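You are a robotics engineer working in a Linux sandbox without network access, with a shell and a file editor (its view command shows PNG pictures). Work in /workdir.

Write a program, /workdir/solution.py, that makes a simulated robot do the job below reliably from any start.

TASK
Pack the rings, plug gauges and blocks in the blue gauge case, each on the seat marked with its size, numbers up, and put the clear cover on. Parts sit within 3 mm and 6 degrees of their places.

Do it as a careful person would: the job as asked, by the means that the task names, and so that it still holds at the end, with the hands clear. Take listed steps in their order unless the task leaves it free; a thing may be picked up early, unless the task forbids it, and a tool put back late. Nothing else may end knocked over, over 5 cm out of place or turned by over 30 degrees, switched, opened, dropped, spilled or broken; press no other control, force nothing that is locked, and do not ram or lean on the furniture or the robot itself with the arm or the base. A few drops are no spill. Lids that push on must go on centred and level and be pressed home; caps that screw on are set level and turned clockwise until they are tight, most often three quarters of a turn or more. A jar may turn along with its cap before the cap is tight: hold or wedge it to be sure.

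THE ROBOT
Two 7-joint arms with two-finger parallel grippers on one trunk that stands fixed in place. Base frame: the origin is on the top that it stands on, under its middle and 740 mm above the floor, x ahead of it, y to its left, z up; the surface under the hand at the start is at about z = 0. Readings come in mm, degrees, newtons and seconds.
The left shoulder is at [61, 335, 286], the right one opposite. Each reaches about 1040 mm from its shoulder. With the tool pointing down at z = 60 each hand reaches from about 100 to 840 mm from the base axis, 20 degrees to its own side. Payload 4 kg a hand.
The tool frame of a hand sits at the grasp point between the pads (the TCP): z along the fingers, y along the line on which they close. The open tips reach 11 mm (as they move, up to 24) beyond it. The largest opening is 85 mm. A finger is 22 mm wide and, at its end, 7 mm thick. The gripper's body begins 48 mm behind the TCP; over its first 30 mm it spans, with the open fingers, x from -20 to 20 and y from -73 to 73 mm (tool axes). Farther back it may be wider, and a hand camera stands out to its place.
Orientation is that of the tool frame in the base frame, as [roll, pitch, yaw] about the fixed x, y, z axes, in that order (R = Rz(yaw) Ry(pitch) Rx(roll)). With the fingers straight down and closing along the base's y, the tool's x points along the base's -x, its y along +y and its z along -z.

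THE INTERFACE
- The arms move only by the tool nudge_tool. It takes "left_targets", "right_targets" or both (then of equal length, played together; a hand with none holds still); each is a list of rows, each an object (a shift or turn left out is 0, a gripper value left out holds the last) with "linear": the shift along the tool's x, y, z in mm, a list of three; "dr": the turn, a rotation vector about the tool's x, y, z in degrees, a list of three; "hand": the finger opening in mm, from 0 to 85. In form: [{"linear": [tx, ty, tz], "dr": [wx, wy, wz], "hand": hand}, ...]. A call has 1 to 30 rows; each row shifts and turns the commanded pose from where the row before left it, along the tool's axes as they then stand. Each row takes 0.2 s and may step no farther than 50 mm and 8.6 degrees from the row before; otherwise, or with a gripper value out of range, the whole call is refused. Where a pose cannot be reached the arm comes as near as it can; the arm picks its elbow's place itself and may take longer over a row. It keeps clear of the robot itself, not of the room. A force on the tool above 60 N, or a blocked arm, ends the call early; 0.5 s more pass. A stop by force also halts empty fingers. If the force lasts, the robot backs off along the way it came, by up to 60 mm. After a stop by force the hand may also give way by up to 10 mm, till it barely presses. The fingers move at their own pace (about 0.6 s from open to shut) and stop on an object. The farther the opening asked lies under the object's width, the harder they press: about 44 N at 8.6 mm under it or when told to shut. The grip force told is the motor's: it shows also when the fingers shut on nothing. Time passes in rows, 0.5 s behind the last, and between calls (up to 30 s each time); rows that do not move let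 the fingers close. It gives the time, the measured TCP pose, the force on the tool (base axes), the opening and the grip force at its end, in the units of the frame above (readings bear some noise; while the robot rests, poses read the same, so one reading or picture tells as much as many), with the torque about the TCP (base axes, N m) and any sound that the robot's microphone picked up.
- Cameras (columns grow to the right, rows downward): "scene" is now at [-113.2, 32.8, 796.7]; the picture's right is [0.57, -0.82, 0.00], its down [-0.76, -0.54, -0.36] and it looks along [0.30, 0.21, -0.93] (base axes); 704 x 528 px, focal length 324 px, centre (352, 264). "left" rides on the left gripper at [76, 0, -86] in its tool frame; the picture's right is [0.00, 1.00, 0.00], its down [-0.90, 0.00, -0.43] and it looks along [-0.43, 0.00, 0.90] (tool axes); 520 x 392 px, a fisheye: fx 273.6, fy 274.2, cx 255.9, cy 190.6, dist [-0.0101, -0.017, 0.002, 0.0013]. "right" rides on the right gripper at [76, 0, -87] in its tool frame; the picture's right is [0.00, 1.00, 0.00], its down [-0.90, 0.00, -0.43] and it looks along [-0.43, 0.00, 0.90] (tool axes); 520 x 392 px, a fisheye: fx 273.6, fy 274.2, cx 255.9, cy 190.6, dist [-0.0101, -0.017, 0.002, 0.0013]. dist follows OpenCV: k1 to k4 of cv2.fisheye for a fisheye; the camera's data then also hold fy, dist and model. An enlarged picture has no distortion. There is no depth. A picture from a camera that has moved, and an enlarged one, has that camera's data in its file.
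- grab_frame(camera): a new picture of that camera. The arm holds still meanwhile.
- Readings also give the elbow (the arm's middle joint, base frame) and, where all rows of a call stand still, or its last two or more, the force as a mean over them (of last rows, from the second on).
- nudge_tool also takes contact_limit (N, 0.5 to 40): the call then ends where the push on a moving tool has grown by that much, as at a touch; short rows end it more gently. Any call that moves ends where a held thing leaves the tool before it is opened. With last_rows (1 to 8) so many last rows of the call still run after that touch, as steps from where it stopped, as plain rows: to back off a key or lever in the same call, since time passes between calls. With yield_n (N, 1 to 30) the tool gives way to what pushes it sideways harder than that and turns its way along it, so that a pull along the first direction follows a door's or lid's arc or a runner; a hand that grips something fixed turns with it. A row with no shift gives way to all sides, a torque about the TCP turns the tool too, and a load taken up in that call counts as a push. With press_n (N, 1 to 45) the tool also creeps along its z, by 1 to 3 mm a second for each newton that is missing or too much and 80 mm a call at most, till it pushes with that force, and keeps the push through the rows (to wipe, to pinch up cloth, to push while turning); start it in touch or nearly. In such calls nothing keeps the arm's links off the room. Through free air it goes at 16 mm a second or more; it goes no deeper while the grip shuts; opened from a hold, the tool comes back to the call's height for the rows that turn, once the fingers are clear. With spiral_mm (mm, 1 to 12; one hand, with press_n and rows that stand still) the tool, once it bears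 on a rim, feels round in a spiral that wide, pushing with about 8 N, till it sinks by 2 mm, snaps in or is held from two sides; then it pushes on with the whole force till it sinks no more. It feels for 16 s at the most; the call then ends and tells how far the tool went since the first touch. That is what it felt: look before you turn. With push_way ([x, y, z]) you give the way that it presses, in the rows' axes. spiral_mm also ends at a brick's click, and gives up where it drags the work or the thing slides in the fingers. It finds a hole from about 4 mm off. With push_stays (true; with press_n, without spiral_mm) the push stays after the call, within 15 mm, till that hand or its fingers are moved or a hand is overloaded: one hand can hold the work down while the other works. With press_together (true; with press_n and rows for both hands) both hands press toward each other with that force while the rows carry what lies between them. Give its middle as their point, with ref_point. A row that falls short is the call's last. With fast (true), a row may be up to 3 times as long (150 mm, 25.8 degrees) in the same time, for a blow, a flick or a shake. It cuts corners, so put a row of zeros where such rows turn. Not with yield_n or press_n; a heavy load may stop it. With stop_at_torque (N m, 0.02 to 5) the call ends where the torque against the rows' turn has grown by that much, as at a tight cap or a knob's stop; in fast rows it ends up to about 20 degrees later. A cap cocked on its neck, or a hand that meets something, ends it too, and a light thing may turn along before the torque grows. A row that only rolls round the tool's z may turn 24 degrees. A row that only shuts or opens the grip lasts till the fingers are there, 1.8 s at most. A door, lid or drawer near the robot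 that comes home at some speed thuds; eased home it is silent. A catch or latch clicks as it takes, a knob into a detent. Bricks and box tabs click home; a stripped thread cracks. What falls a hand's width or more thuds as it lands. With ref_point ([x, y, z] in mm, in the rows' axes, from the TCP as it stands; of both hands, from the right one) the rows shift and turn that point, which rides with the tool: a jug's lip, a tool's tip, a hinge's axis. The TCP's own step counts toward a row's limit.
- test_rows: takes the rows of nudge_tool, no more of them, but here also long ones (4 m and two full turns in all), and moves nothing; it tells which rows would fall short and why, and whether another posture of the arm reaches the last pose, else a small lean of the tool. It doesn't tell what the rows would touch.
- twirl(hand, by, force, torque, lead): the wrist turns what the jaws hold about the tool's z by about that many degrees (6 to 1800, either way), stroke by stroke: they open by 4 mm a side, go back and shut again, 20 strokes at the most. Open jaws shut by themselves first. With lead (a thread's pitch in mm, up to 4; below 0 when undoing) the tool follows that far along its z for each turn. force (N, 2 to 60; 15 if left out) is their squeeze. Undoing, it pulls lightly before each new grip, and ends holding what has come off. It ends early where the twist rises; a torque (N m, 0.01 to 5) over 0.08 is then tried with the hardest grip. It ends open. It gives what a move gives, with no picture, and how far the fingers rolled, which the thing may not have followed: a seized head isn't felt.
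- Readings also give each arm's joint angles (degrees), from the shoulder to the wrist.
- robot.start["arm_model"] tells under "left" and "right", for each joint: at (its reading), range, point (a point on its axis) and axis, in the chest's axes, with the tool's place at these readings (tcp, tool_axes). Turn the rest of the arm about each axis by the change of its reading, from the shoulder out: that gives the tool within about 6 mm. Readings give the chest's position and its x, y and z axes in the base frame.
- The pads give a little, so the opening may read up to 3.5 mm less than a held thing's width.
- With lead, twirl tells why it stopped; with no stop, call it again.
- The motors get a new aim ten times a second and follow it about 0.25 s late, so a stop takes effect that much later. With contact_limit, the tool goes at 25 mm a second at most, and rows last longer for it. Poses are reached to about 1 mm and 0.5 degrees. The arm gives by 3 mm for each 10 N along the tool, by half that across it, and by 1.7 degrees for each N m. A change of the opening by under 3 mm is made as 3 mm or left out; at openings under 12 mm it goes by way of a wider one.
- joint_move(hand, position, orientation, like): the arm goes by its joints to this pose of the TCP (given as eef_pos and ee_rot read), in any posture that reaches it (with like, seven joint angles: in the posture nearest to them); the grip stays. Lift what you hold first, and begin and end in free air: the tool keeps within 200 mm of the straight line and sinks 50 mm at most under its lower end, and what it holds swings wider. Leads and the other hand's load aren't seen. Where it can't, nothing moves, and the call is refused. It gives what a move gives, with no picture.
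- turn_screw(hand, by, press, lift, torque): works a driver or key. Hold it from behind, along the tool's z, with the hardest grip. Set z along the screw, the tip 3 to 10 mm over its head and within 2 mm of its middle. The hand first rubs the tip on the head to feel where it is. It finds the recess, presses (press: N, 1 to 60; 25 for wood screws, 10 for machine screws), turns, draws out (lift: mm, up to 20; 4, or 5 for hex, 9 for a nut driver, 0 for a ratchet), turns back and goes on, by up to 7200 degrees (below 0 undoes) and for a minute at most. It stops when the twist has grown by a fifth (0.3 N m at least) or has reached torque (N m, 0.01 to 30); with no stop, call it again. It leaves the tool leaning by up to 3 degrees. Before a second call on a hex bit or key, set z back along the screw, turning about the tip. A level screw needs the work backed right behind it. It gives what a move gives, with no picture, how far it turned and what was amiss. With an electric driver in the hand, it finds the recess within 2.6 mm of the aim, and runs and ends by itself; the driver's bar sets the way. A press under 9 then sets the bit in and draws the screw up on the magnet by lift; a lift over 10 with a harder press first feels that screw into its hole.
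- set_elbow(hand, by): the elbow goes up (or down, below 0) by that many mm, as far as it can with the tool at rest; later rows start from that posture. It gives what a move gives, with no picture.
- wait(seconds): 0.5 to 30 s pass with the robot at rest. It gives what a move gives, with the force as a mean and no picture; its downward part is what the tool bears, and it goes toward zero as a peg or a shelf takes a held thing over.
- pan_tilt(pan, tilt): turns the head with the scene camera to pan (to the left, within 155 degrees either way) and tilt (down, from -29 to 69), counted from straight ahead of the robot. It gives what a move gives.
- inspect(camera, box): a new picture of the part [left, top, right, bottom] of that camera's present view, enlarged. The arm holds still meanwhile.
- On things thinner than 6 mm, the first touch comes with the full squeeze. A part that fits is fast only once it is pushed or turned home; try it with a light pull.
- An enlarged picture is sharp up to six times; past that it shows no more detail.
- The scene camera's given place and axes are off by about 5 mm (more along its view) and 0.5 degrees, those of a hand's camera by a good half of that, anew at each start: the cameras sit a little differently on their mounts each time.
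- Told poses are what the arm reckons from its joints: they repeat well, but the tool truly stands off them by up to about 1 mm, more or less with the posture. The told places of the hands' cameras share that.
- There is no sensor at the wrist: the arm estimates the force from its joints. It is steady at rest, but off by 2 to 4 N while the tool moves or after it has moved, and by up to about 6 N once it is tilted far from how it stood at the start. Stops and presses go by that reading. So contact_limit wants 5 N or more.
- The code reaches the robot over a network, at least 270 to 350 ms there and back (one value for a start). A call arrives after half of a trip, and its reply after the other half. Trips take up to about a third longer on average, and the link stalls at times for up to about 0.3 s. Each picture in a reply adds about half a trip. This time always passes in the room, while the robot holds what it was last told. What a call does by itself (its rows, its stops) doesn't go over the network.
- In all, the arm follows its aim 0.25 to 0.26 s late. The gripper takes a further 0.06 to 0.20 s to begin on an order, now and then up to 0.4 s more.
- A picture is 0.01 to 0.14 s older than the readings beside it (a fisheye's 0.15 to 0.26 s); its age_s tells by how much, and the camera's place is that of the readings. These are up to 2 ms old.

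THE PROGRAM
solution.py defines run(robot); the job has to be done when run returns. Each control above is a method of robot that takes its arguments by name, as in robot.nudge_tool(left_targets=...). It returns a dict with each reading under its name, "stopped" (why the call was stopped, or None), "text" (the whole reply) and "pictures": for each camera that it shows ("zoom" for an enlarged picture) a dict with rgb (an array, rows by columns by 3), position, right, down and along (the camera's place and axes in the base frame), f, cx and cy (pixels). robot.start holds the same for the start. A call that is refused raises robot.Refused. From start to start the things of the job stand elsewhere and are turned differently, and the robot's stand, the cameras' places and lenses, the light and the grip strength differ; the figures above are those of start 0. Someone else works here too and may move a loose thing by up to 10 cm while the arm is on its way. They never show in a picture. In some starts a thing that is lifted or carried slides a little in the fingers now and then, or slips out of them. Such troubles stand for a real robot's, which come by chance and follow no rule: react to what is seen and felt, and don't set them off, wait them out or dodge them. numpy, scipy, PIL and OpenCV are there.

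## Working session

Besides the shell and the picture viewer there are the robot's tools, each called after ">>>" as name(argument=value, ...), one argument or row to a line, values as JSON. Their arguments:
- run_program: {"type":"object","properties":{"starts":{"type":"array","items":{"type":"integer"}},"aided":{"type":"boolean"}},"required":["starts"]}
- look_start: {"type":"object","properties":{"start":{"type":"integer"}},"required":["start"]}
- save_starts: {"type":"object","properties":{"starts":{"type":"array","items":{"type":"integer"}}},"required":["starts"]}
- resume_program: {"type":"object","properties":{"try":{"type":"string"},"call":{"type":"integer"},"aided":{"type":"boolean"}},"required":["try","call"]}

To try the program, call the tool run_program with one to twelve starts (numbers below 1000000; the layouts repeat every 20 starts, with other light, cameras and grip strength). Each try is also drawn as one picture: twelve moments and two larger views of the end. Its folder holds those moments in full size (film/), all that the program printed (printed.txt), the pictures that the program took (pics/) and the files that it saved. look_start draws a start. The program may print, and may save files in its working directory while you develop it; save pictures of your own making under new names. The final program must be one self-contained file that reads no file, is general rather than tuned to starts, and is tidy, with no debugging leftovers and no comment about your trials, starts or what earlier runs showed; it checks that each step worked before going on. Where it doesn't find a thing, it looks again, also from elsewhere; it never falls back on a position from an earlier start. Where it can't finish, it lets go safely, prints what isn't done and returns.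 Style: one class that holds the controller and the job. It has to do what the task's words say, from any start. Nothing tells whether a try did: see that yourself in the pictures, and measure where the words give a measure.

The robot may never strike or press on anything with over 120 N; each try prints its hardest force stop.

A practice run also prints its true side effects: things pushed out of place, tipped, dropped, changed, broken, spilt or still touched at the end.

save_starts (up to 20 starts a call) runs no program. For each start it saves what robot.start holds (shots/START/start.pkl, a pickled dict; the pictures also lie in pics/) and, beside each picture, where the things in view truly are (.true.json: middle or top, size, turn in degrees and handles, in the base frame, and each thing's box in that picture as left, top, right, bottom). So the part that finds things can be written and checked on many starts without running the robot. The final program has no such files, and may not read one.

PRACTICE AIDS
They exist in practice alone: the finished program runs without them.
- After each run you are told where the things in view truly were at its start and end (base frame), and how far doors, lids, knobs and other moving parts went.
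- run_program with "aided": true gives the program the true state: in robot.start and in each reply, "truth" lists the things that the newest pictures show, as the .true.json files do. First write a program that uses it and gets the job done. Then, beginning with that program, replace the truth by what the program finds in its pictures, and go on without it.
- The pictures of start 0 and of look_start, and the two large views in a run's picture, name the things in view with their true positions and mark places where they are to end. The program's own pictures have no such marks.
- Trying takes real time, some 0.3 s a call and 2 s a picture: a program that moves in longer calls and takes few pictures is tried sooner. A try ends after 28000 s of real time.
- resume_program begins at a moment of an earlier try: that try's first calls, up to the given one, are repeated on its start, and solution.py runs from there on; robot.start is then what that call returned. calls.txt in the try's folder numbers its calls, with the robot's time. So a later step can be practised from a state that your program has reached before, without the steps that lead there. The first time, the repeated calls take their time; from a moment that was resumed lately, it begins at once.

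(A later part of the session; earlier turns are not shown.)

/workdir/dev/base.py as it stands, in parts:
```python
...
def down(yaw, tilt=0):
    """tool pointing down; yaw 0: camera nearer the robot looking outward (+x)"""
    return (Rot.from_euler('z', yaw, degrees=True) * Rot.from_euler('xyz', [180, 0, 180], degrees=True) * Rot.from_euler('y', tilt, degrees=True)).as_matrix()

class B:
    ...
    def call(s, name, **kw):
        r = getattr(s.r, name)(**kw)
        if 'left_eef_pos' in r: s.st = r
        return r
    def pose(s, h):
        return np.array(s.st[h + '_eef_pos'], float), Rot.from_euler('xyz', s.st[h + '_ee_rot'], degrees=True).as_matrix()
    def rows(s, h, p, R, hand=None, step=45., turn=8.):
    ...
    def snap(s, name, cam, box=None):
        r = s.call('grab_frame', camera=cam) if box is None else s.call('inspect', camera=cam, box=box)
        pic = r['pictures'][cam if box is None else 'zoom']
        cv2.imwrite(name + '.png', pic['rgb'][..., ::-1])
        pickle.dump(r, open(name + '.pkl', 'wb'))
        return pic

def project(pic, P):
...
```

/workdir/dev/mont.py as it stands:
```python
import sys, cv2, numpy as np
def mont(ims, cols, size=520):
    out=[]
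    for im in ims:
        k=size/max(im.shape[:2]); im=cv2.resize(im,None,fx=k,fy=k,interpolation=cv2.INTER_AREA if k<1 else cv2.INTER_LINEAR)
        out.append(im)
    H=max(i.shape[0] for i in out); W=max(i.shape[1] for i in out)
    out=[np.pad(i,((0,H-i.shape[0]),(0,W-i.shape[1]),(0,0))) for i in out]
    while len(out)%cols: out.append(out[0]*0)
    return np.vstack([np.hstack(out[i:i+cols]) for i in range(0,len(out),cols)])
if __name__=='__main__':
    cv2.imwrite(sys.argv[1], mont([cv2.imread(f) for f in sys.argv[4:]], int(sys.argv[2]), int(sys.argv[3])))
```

View /workdir/pics/a.png

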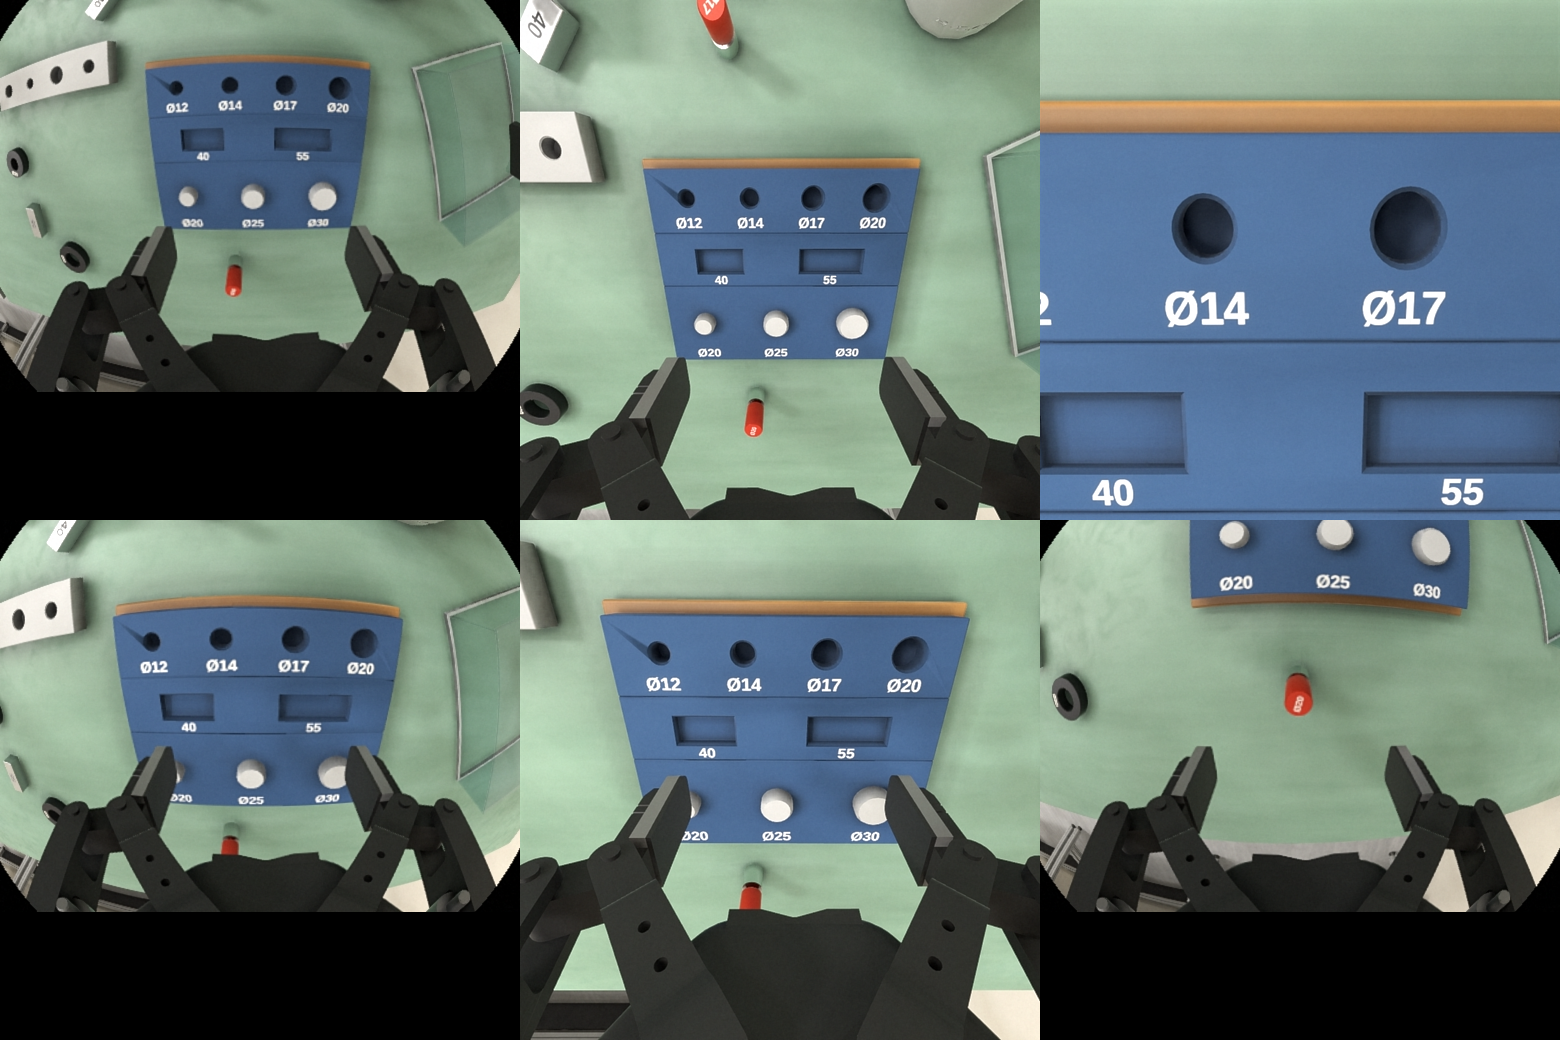

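View /workdir/pics/b.png

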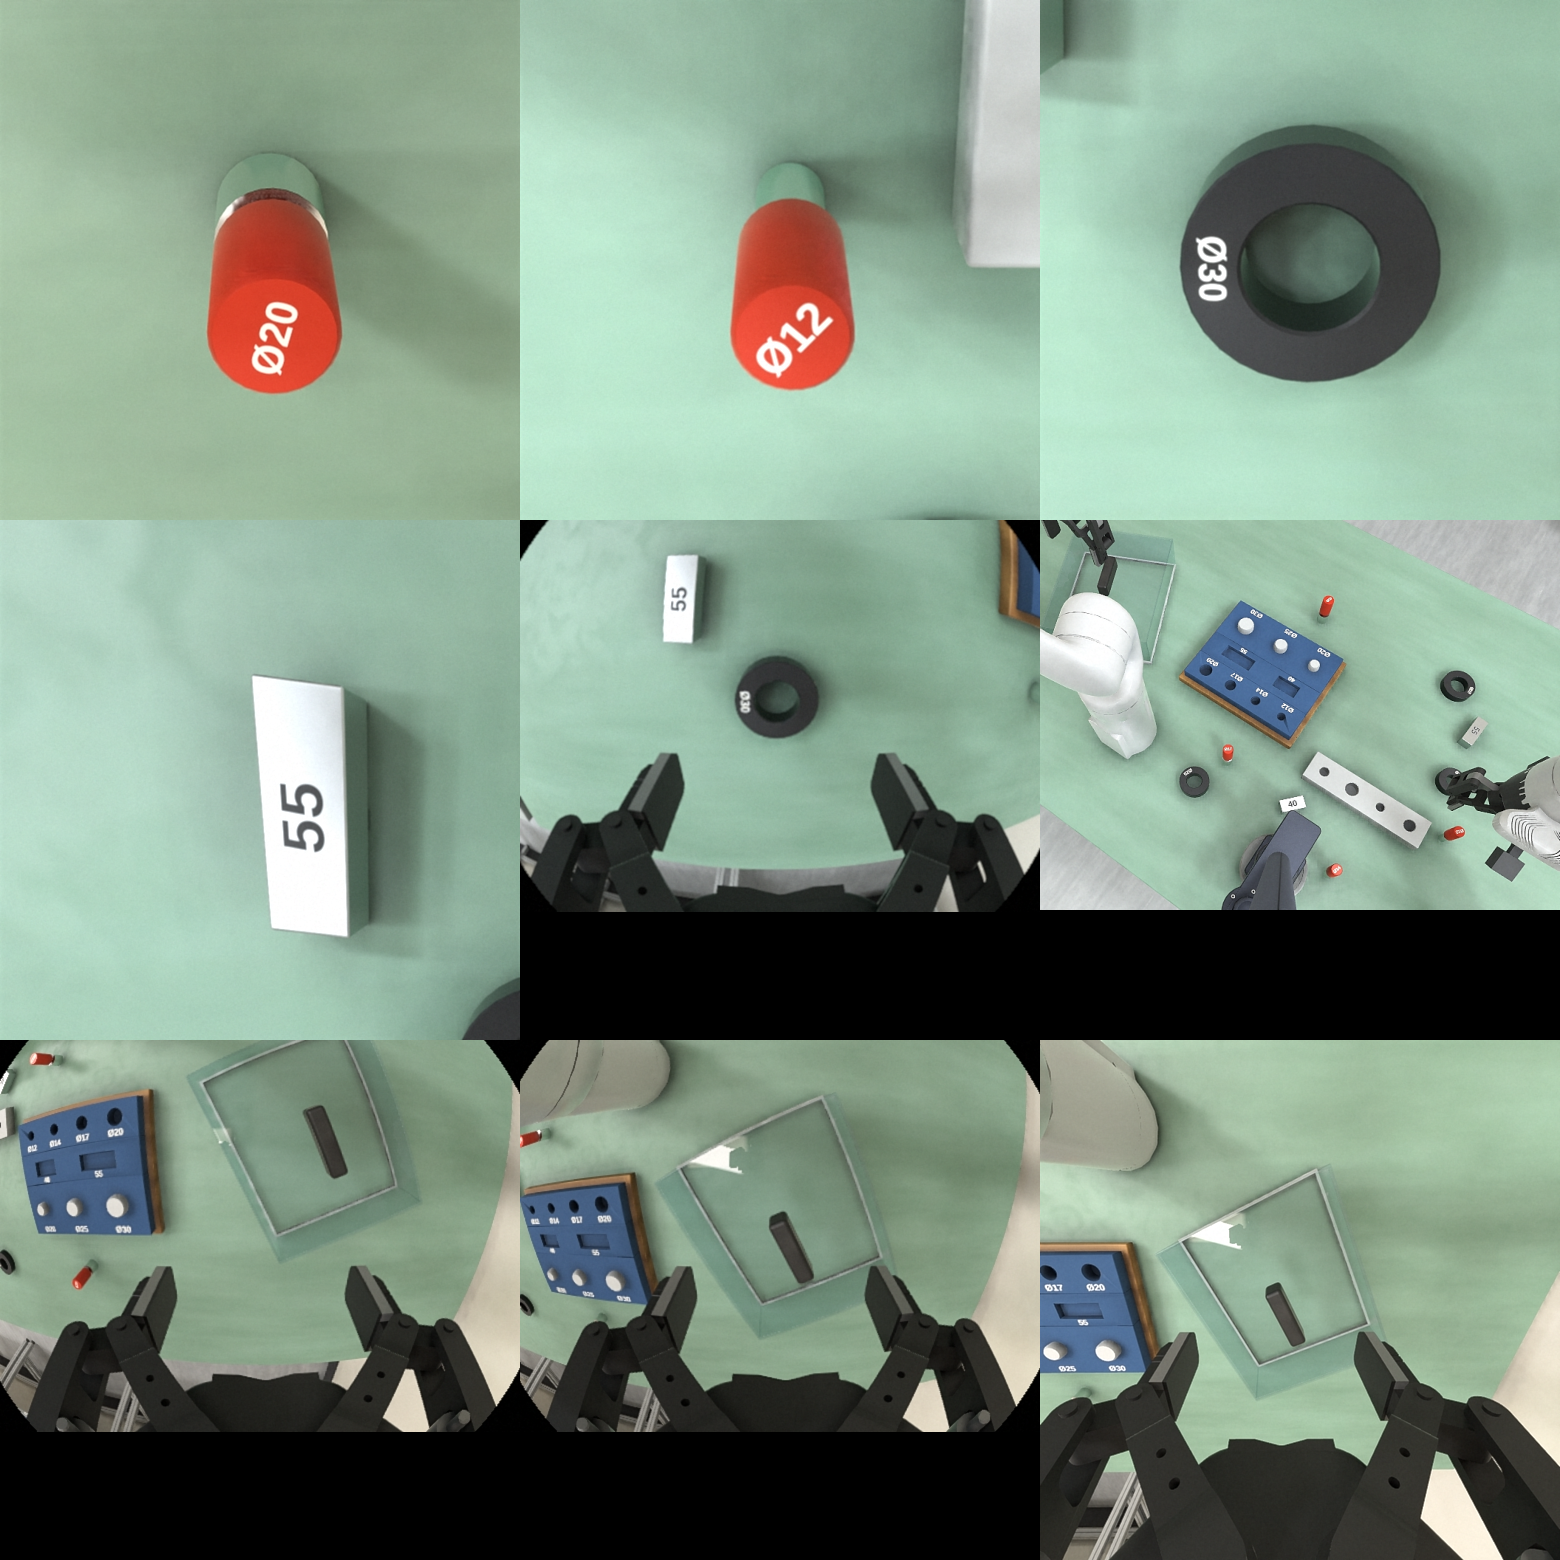

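View /workdir/runs/005_start0/film.png

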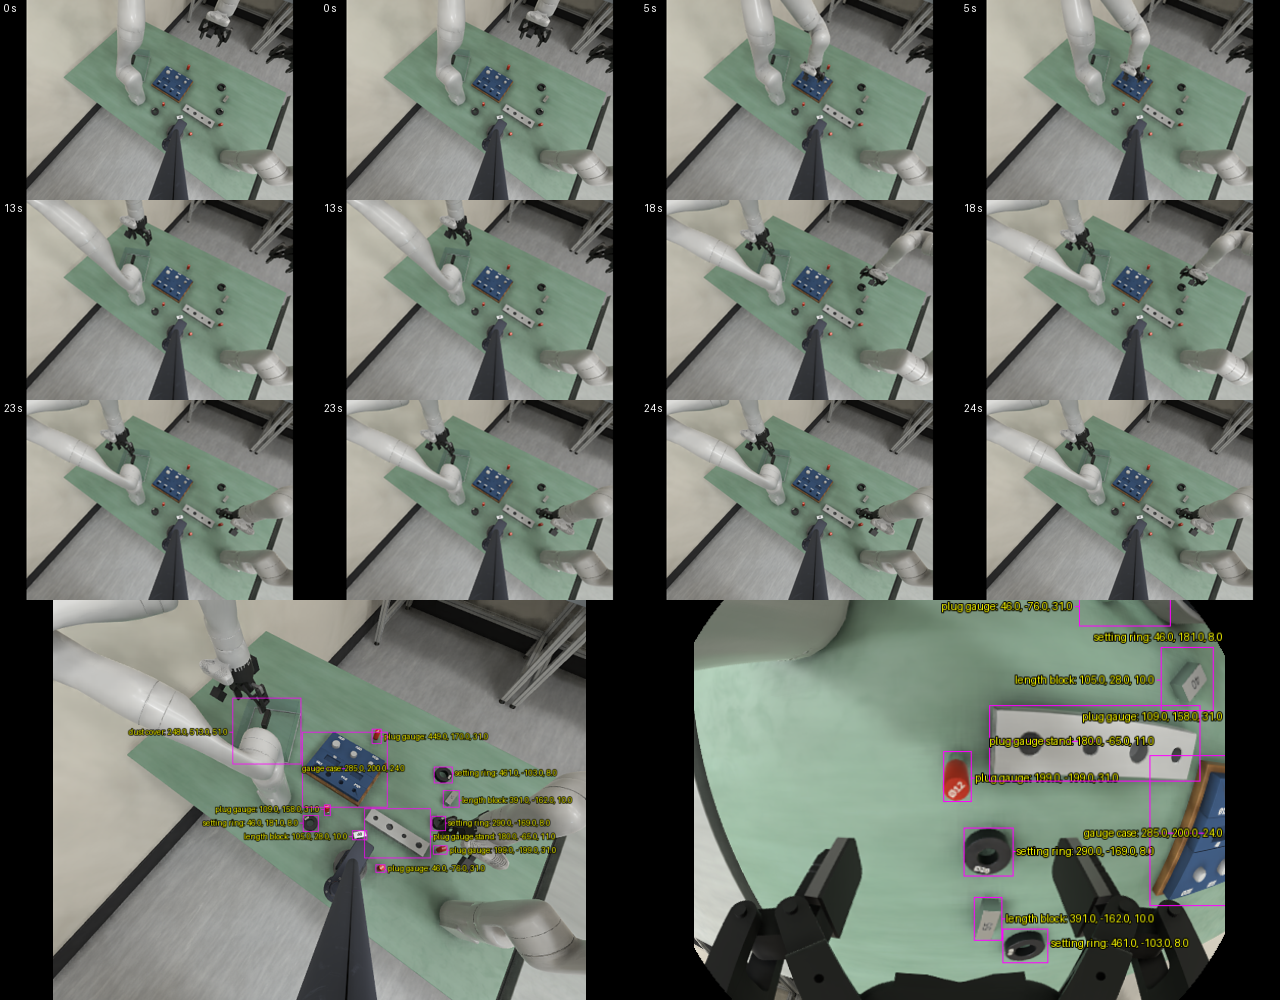

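```bash
cd /workdir && cat dev/base.py > solution.py; cat >> solution.py <<'EOF'

def eul(R): return Rot.from_matrix(R).as_euler('xyz', degrees=True).tolist()
def run(robot):
    b = B(robot)
    def jm(h, p, R, like=None):
        t0 = b.st['clock']
        try:
            kw = dict(like=like) if like else {}
            r = b.call('joint_move', hand=h, position=list(map(float, p)), orientation=eul(R), **kw)
            p1, R1 = b.pose(h)
            print('jm', h, p, np.round(p1 - p, 1), np.round(np.degrees(Rot.from_matrix(R1 @ R.T).as_rotvec()), 2), r[h + '_joint angles'], r['stopped'], round(r['clock'] - t0, 1), set(r) - set(robot.start))
        except robot.Refused as e:
            print('refused', p, e)
    def test(h, pts):
        p0, R0 = b.pose(h); rows = []
        for p, R in pts:
            rows.append(dict(linear=(R0.T @ (np.array(p) - p0)).tolist(), dr=Rot.from_matrix(R0.T @ R).as_rotvec(degrees=True).tolist()))
            p0, R0 = np.array(p), R
        r = robot.test_rows(**{h + '_targets': rows})
        print('test', [p for p, _ in pts], {k: v for k, v in r.items() if k != 'truth'})
    test('right', [([46, -76, 150], down(0)), ([46, -76, 60], down(0))])
    test('right', [([46, -76, 150], down(90)), ([46, -76, 60], down(90))])
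    test('right', [([300, -76, 150], down(90)), ([300, -76, 60], down(90))])
    test('left', [([100, 250, 150], down(0)), ([100, 250, 60], down(0))])
    jm('right', [300, -200, 250], down(150, -45))
    b.snap('mast_a', 'right')
    jm('right', [-50, -120, 300], down(90, -45))
    b.snap('mast_b', 'right')
    jm('right', [150, -150, 150], down(135, -30))
    b.snap('mast_c', 'right')
    jm('right', [400, -330, 300], down(0))
    k = 0
    for p, yaw, tilt in [([290, 200, 170], 0, 0), ([330, 200, 130], 0, 15), ([285, 190, 170], -90, 0), ([300, 230, 170], -180, 0), ([340, 130, 170], -135, 10), ([300, 150, 130], -45, 10), ([370, 200, 110], -180, -20)]:
        jm('left', p, down(yaw, tilt))
        b.call('wait', seconds=0.5)
        b.snap(f'cal{k}', 'left'); b.snap(f'calz{k}', 'left', [130, 0, 390, 260]); k += 1
EOF
```

```text
(no output)
```

>>> run_program(
  starts=[0],
)

```text
start 0: the program ran to its end; ended at 86 s after 39 calls; force stops 0; side effects: none; picture: runs/006_start0/film.png
truly, at the start (base frame, mm): setting ring middle [290.0, -169.0, 8.0], turned 73.0 degrees; setting ring middle [46.0, 181.0, 8.0], turned 161.0 degrees; setting ring middle [461.0, -103.0, 8.0], turned -1.0 degrees; plug gauge middle [199.0, -199.0, 31.0], turned 138.0 degrees; plug gauge middle [46.0, -76.0, 31.0], turned -19.0 degrees; plug gauge middle [109.0, 158.0, 31.0], turned -50.0 degrees; plug gauge middle [449.0, 170.0, 31.0], turned 165.0 degrees; length block middle [105.0, 28.0, 10.0], turned -43.0 degrees; length block middle [391.0, -162.0, 10.0], turned 174.0 degrees; dust cover middle [248.0, 513.0, 51.0], turned -155.0 degrees; gauge case middle [285.0, 200.0, 24.0], turned 90.0 degrees; plug gauge stand middle [180.0, -65.0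, 11.0], turned 90.0 degrees
truly, at the end (base frame, mm): setting ring middle [290.0, -169.0, 8.0], turned 73.0 degrees; setting ring middle [46.0, 181.0, 8.0], turned 161.0 degrees; setting ring middle [461.0, -103.0, 8.0], turned -1.0 degrees; plug gauge middle [199.0, -199.0, 31.0], turned 138.0 degrees; plug gauge middle [46.0, -76.0, 31.0], turned -19.0 degrees; plug gauge middle [109.0, 158.0, 31.0], turned -50.0 degrees; plug gauge middle [449.0, 170.0, 31.0], turned 165.0 degrees; length block middle [105.0, 28.0, 10.0], turned -43.0 degrees; length block middle [391.0, -162.0, 10.0], turned 174.0 degrees; dust cover middle [248.0, 513.0, 51.0], turned -155.0 degrees; gauge case middle [285.0, 200.0, 24.0], turned 90.0 degrees; plug gauge stand middle [180.0, -65.0, 11.0], turned 90.0 degrees
test [[46, -76, 150], [46, -76, 60]] {'stopped': None, 'text': 'every row is in reach', 'every row is in reach': '', 'pictures': {}}
test [[46, -76, 150], [46, -76, 60]] {'stopped': None, 'text': 'every row is in reach', 'every row is in reach': '', 'pictures': {}}
test [[300, -76, 150], [300, -76, 60]] {'stopped': None, 'text': 'every row is in reach', 'every row is in reach': '', 'pictures': {}}
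test [[100, 250, 150], [100, 250, 60]] {'stopped': None, 'text': "left hand would fall short: row 1, 2 (row 1: the arm would meet the robot's body; short by 62.0 mm and 0.0 degrees; no clear posture reaches the last pose from here)", 'left hand would fall short': "row 1, 2 (row 1: the arm would meet the robot's body; short by 62.0 mm and 0.0 degrees; no clear posture reaches the last pose from here)", 'pictures': {}}
jm right [300, -200, 250] [-0.2 -0.3 -0.1] [ 0. -0.  0.] [7.0, 25.8, 6.3, 102.8, -23.7, 92.6, -22.5] None 10.8 set()
jm right [-50, -120, 300] [-0.3  0.4  0.4] [-0.1   0.07  0.07] [126.4, -29.4, -28.6, 141.5, 35.6, 48.8, 95.6] None 7.6 set()
jm right [150, -150, 150] [-0.1 -0.3  0.3] [ 0.13  0.01 -0.15] [-4.9, 11.7, -27.2, 143.4, -33.5, 43.4, -39.5] None 8.4 set()
jm right [400, -330, 300] [ 0.2 -0.1  0.3] [-0.1  0.1  0. ] [-122.7, -42.3, -72.2, 100.5, -39.9, 93.8, -127.1] None 6.8 set()
jm left [290, 200, 170] [-0.2 -0.2  0.5] [ 0.1 -0.  -0.2] [-15.0, 10.7, -49.9, 128.3, 11.6, 45.4, 137.5] None 3.2 set()
jm left [330, 200, 130] [ 0.1  0.3 -0.2] [-0.29 -0.1  -0.02] [-11.4, 31.4, -43.8, 115.0, 16.3, 55.7, 138.8] None 3.1 set()
jm left [285, 190, 170] [-0.4 -0.2  0.1] [ 0.   0.1 -0.1] [-92.5, -59.5, -65.4, 128.0, -51.6, 88.4, -43.2] None 11.2 set()
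jm left [300, 230, 170] [-0.2 -0.2 -0.1] [-0.   0.3  0.1] [-21.0, 10.1, -48.4, 128.8, 10.4, 45.3, -34.5] None 5.3 set()
jm left [340, 130, 170] [-0.2 -0.2  0.5] [ 0.14 -0.   -0.08] [41.3, 15.6, -3.9, 117.9, 15.1, 47.7, -100.3] None 5.7 set()
jm left [300, 150, 130] [-0.5  0.2 -0.4] [0.21 0.21 0.1 ] [82.2, 32.2, 62.6, 120.5, -29.0, 57.4, -137.5] None 5.2 set()
jm left [370, 200, 110] [0.  0.1 0.2] [-0.09  0.2  -0.07] [-8.1, 39.6, -38.3, 104.9, 16.1, 62.1, -37.0] None 7.3 set()
```

```bash
cd /workdir/runs/006_start0 && python3 ../../dev/mont.py ../../pics/a.png 3 520 mast_a.png mast_b.png mast_c.png cal1.png cal2.png cal3.png cal4.png cal5.png cal6.png
```

```text
(no output)
```

View /workdir/pics/a.png

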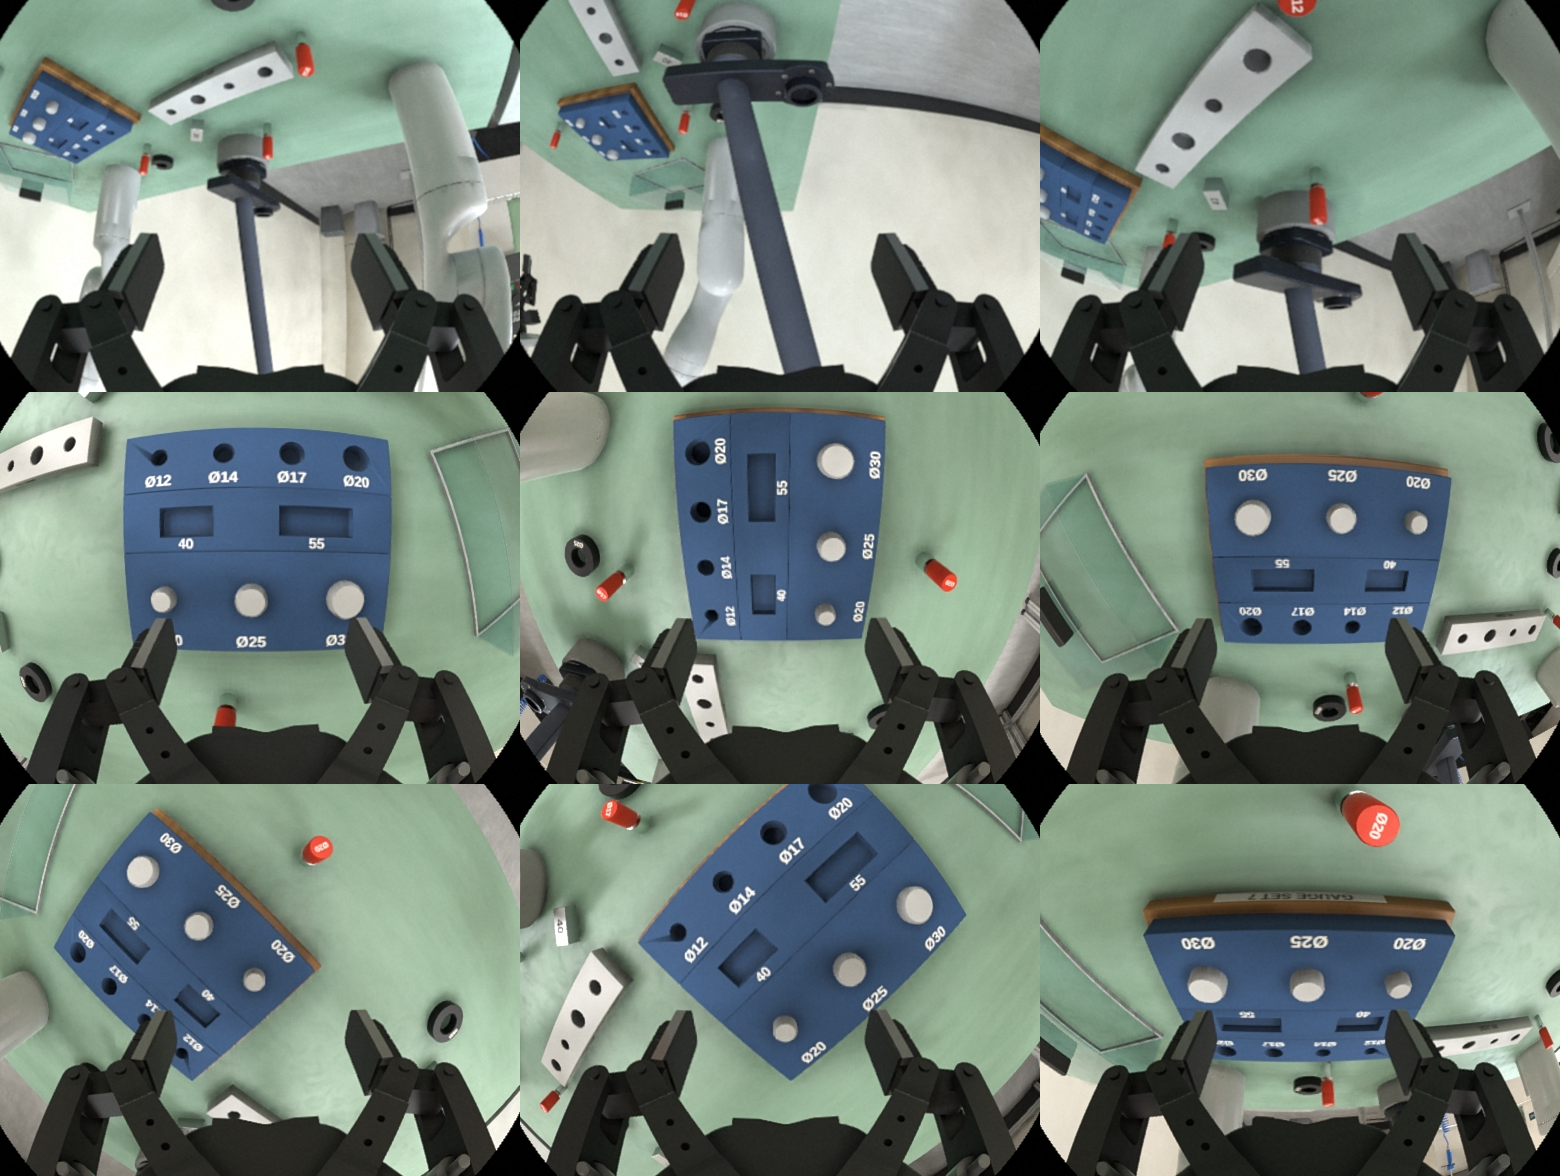

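```bash
cd /workdir && cat > dev/cam.py <<'EOF'
import numpy as np, cv2, pickle
from scipy.spatial.transform import Rotation as Rot
from base import project
def load(f):
    r=pickle.load(open(f,'rb')); p=list(r['pictures'].values())[0]; return p,r
def ray(pic, uv):
    uv=np.atleast_2d(uv).astype(float)
    x=(uv[:,0]-pic['cx'])/pic['f']; y=(uv[:,1]-pic['cy'])/pic.get('fy',pic['f'])
    if pic.get('model')=='fisheye':
        td=np.hypot(x,y)+1e-12; t=td.copy(); k=pic['dist']
        for _ in range(10): t=td/(1+k[0]*t**2+k[1]*t**4+k[2]*t**6+k[3]*t**8)
        d=np.stack([np.sin(t)*x/td,np.sin(t)*y/td,np.cos(t)],-1)
    else: d=np.stack([x,y,np.ones_like(x)],-1)
    d=d@np.stack([pic['right'],pic['down'],pic['along']]); return d/np.linalg.norm(d,axis=1,keepdims=True)
def onz(pic,uv,z):
    d=ray(pic,uv); return pic['position']+d*((z-pic['position'][2])/d[:,2])[:,None]
def tri(obs):
    A=np.zeros((3,3)); b=np.zeros(3)
    for pic,uv in obs:
        d=ray(pic,uv)[0]; M=np.eye(3)-np.outer(d,d); A+=M; b+=M@pic['position']
    return np.linalg.solve(A,b)
def rect(pic,origin,ax,ay,w,h,res):
    X,Y=np.meshgrid(np.arange(w)*res,np.arange(h)*res)
    P=np.array(origin)+X.reshape(-1,1)*np.array(ax)+Y.reshape(-1,1)*np.array(ay)
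    uv=project(pic,P).astype(np.float32).reshape(h,w,2)
    return cv2.remap(pic['rgb'],uv[...,0],uv[...,1],cv2.INTER_CUBIC)
EOF
cd dev && python3 - <<'EOF'
from cam import *
np.set_printoptions(precision=1,suppress=True,linewidth=150)
ims=[]
for s in range(20):
    d=pickle.load(open(f'../shots/{s}/start.pkl','rb')); p=d['pictures']['scene']
    print(s,d['head pan, tilt'],p['position'],p['f'],d['left_eef_pos'],d['right_eef_pos'],d['pictures']['left']['f'], d['chest position'])
    if s in (0,4,8,12,14,17):
        im=rect(p,[800,1000,0],[0,-1,0],[-1,0,0],800,440,2.5)[...,::-1].copy()
        for y in range(-1000,1001,200): cv2.line(im,(int((1000-y)/2.5),0),(int((1000-y)/2.5),440),(0,0,255) if y==0 else (255,255,255),1)
        for x in range(-200,801,200): cv2.line(im,(0,int((800-x)/2.5)),(800,int((800-x)/2.5)),(0,0,255) if x==0 else (255,255,255),1)
        ims.append(im)
cv2.imwrite('../pics/a.png',np.vstack([np.hstack(ims[i:i+2]) for i in (0,2,4)]))
a,b,c=[load(f'../runs/006_start0/mast_{k}.pkl')[0] for k in 'abc']
# side views onto plane y=0 and x=0
i1=rect(b,[200,0,400],[-1,0,0],[0,0,-1],450,420,1); i2=rect(a,[0,225,400],[0,-1,0],[0,0,-1],450,420,1); i3=rect(c,[0,225,400],[0,-1,0],[0,0,-1],450,420,1)
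im=np.hstack([i1,i2,i3])[...,::-1].copy()
for z in range(0,401,50): cv2.line(im,(0,400-z),(1350,400-z),(0,0,255),1)
for x in (200,675,1125): cv2.line(im,(x,0),(x,420),(0,0,255),1)
cv2.imwrite('../pics/b.png',im)
EOF
```

```text
0 [35.1, 68.8] [-113.2   32.8  796.7] 324.1 [446.6, 109.8, 315.6] [496.2, -222.4, 311.5] 273.6 [-0.0, -0.1, 285.8]
1 [9.5, 68.8] [-103.6    9.4  796.7] 290.5 [434.9, 149.2, 278.6] [468.5, -275.8, 265.1] 273.6 [0.0, -0.0, 285.5]
2 [21.7, 64.4] [-101.5   23.3  801.2] 297.1 [428.2, 167.5, 288.2] [489.5, -235.6, 303.7] 273.6 [-0.2, -0.1, 285.6]
3 [34.5, 59.2] [-102.8   39.3  807.3] 274.2 [517.5, 365.7, 309.6] [373.8, -41.9, 292.4] 273.6 [-0.1, -0.1, 285.9]
4 [-23.1, 66.5] [-104.6  -23.6  799. ] 289.8 [443.8, 119.3, 296.2] [471.0, -272.0, 266.9] 273.6 [0.0, 0.1, 286.0]
5 [25.2, 64.8] [-103.5   26.5  800.8] 356.5 [444.5, 117.9, 254.7] [457.5, -293.1, 351.9] 273.6 [-0.0, -0.0, 285.9]
6 [30.4, 65.0] [-106.4   31.4  800.5] 279.2 [502.5, 375.1, 309.9] [366.3, -86.2, 351.6] 273.6 [0.1, -0.1, 285.9]
7 [-19.8, 53.5] [-88.8 -25.6 814.4] 323.2 [396.3, 233.4, 357.2] [450.6, -92.6, 290.5] 273.6 [0.0, -0.1, 285.7]
8 [34.8, 64.3] [-108.1   36.   801.4] 359.0 [463.3, 284.3, 273.6] [453.2, -79.2, 347.8] 273.6 [0.1, -0.0, 285.9]
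9 [16.8, 60.6] [-95.2  19.5 805.6] 298.9 [493.3, 228.4, 251.1] [432.9, -155.9, 335.9] 273.6 [-0.0, -0.0, 285.8]
10 [-18.3, 62.9] [-98.4 -20.3 802.8] 283.0 [464.0, 283.6, 262.9] [433.4, -153.7, 268.2] 273.6 [-0.1, 0.1, 285.8]
11 [-20.2, 58.5] [-94.2 -24.2 808.1] 328.2 [484.5, 247.3, 301.9] [440.0, -132.5, 293.1] 273.6 [-0.1, 0.0, 285.8]
12 [23.9, 66.3] [-104.7   24.6  799.2] 284.6 [433.2, 154.9, 266.2] [467.2, -278.2, 254.3] 273.6 [-0.1, 0.1, 285.8]
13 [-20.2, 61.3] [-97.3 -23.2 804.7] 272.7 [447.9, 103.7, 306.6] [440.7, -318.8, 310.3] 273.6 [-0.1, 0.1, 286.0]
14 [-26.2, 68.8] [-108.4  -25.4  796. ] 268.4 [422.2, 182.6, 353.8] [432.8, -155.9, 288.4] 273.6 [0.0, 0.1, 285.9]
15 [20.2, 68.8] [-106.4   19.7  796.6] 328.8 [447.5, 105.9, 313.1] [468.2, -276.2, 265.1] 273.6 [-0.1, 0.1, 285.9]
16 [18.7, 61.8] [-97.2  21.2 804.2] 318.8 [479.2, 255.5, 290.0] [446.4, -113.7, 266.8] 273.6 [0.1, -0.0, 286.0]
17 [-23.3, 50.6] [-87.7 -31.1 818.3] 278.7 [450.2, 93.8, 293.5] [474.5, -264.9, 337.6] 273.6 [0.1, 0.0, 285.9]
18 [21.5, 61.0] [-97.4  24.7 805.1] 287.5 [526.6, 351.7, 311.4] [444.9, -115.3, 293.7] 273.6 [-0.0, 0.0, 285.9]
19 [-18.0, 60.6] [-95.7 -20.8 805.6] 304.3 [452.1, 78.8, 352.7] [477.8, -258.7, 305.6] 273.6 [0.1, -0.1, 285.8]
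```

View /workdir/pics/a.png

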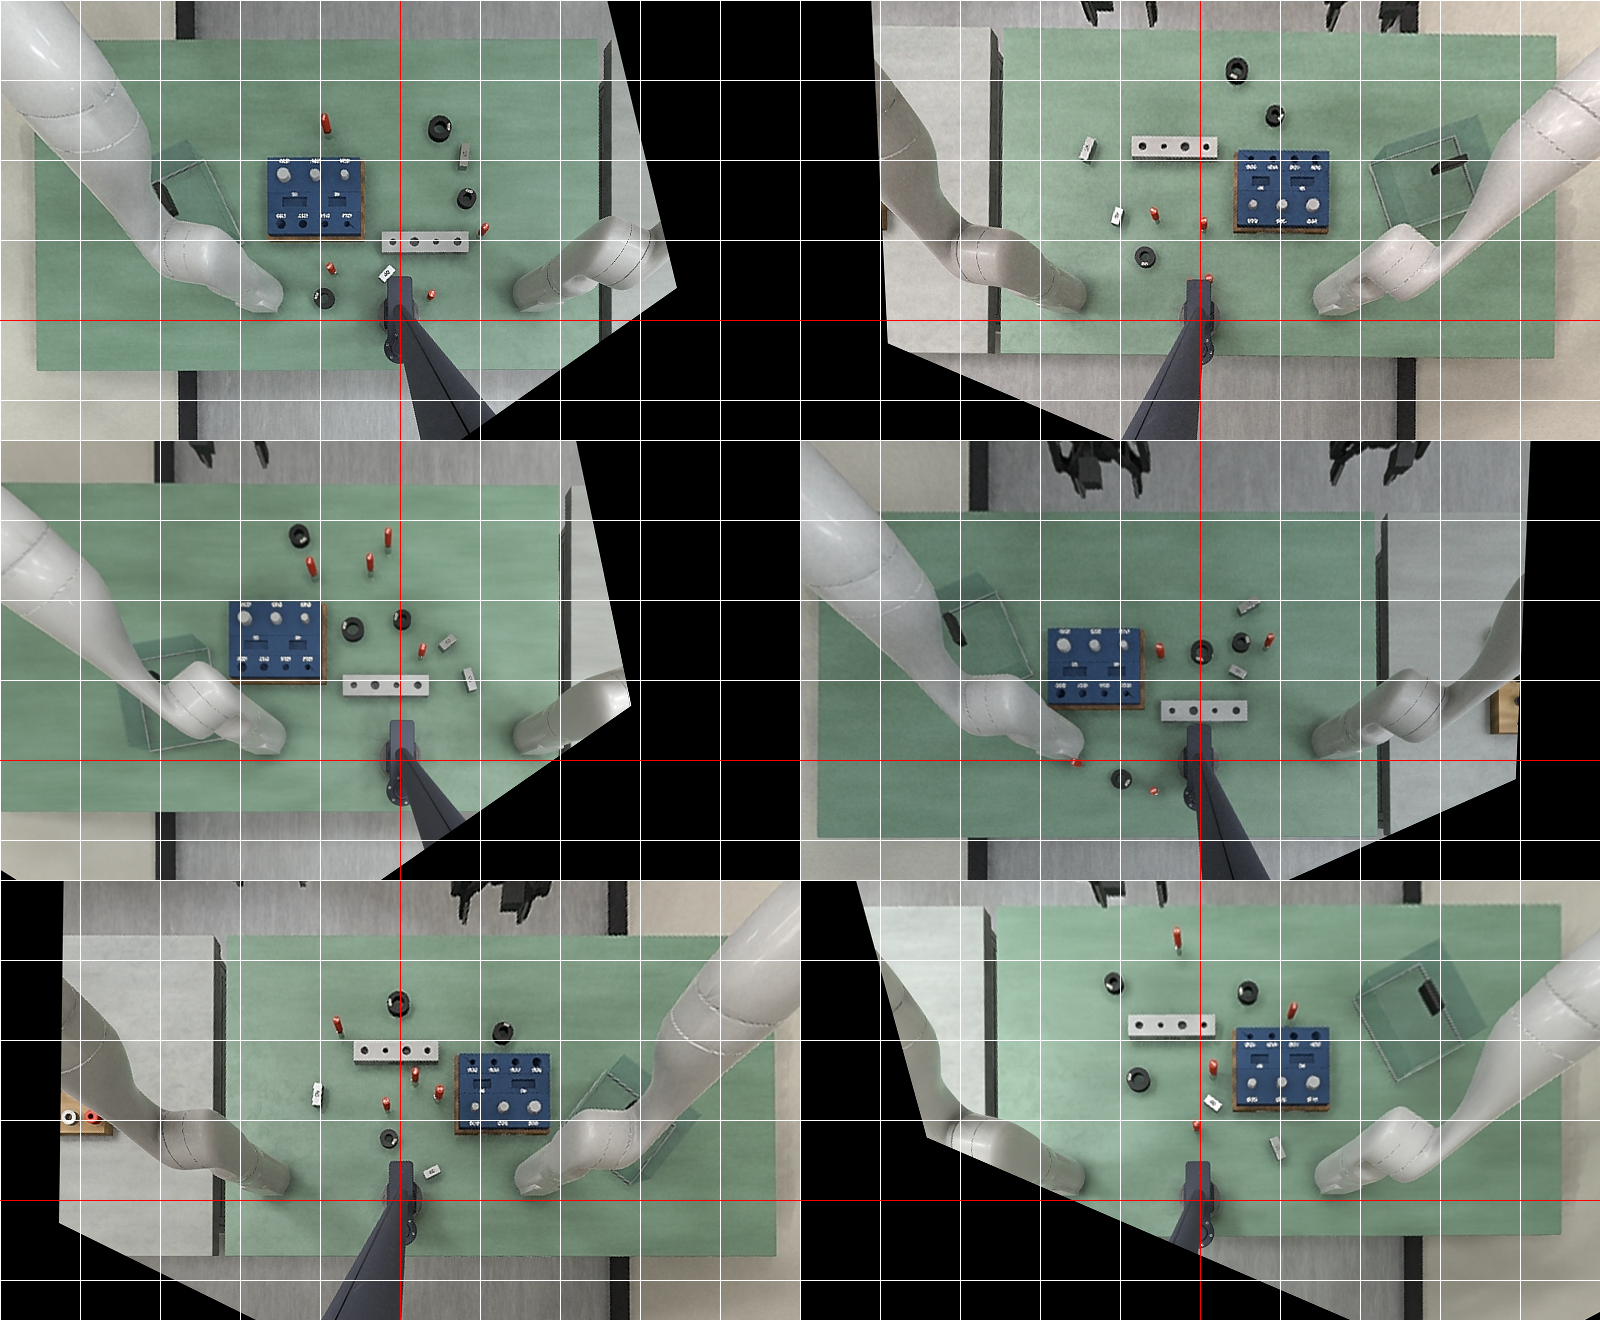

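View /workdir/pics/b.png

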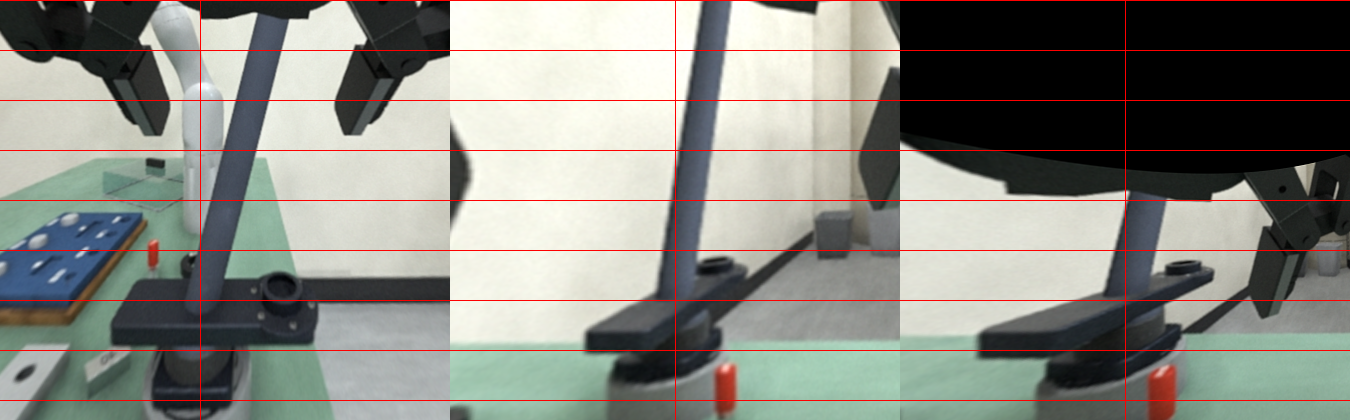

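```bash
cd /workdir/dev && cat > calib0.py <<'EOF'
from cam import *
from scipy.optimize import least_squares
np.set_printoptions(precision=2,suppress=True,linewidth=150)
V=[load(f'../runs/006_start0/cal{k}.pkl') for k in range(7)]
Z=[load(f'../runs/006_start0/calz{k}.pkl')[0] for k in range(7)]
def tool(r,h): return np.array(r[h+'_eef_pos']),Rot.from_euler('xyz',r[h+'_ee_rot'],degrees=True).as_matrix()
if __name__=='__main__':
    for p,r in V:
        t,R=tool(r,'left'); print(R.T@(p['position']-t),(R.T@p['along']).round(4)*100,(R.T@p['right']).round(4)*100)
    ims=[rect(p,[285-110,200-130,32],[0,1,0],[1,0,0],520,440,.5)[...,::-1].copy() for p,r in V[:6]]
    for im in ims:
        cv2.line(im,(260,0),(260,440),(0,0,255),1); cv2.line(im,(0,220),(520,220),(0,0,255),1)
    cv2.imwrite('../pics/a.png',np.vstack([np.hstack(ims[i:i+3]) for i in (0,3)]))
EOF
python3 calib0.py
```

```text
Traceback (most recent call last):
  File "/workdir/dev/calib0.py", line 9, in <module>
    t,R=tool(r,'left'); print(R.T@(p['position']-t),(R.T@p['along']).round(4)*100,(R.T@p['right']).round(4)*100)
        ~~~~^^^^^^^^^^
  File "/workdir/dev/calib0.py", line 6, in tool
    def tool(r,h): return np.array(r[h+'_eef_pos']),Rot.from_euler('xyz',r[h+'_ee_rot'],degrees=True).as_matrix()
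                                   ~^^^^^^^^^^^^^^
KeyError: 'left_eef_pos'
```

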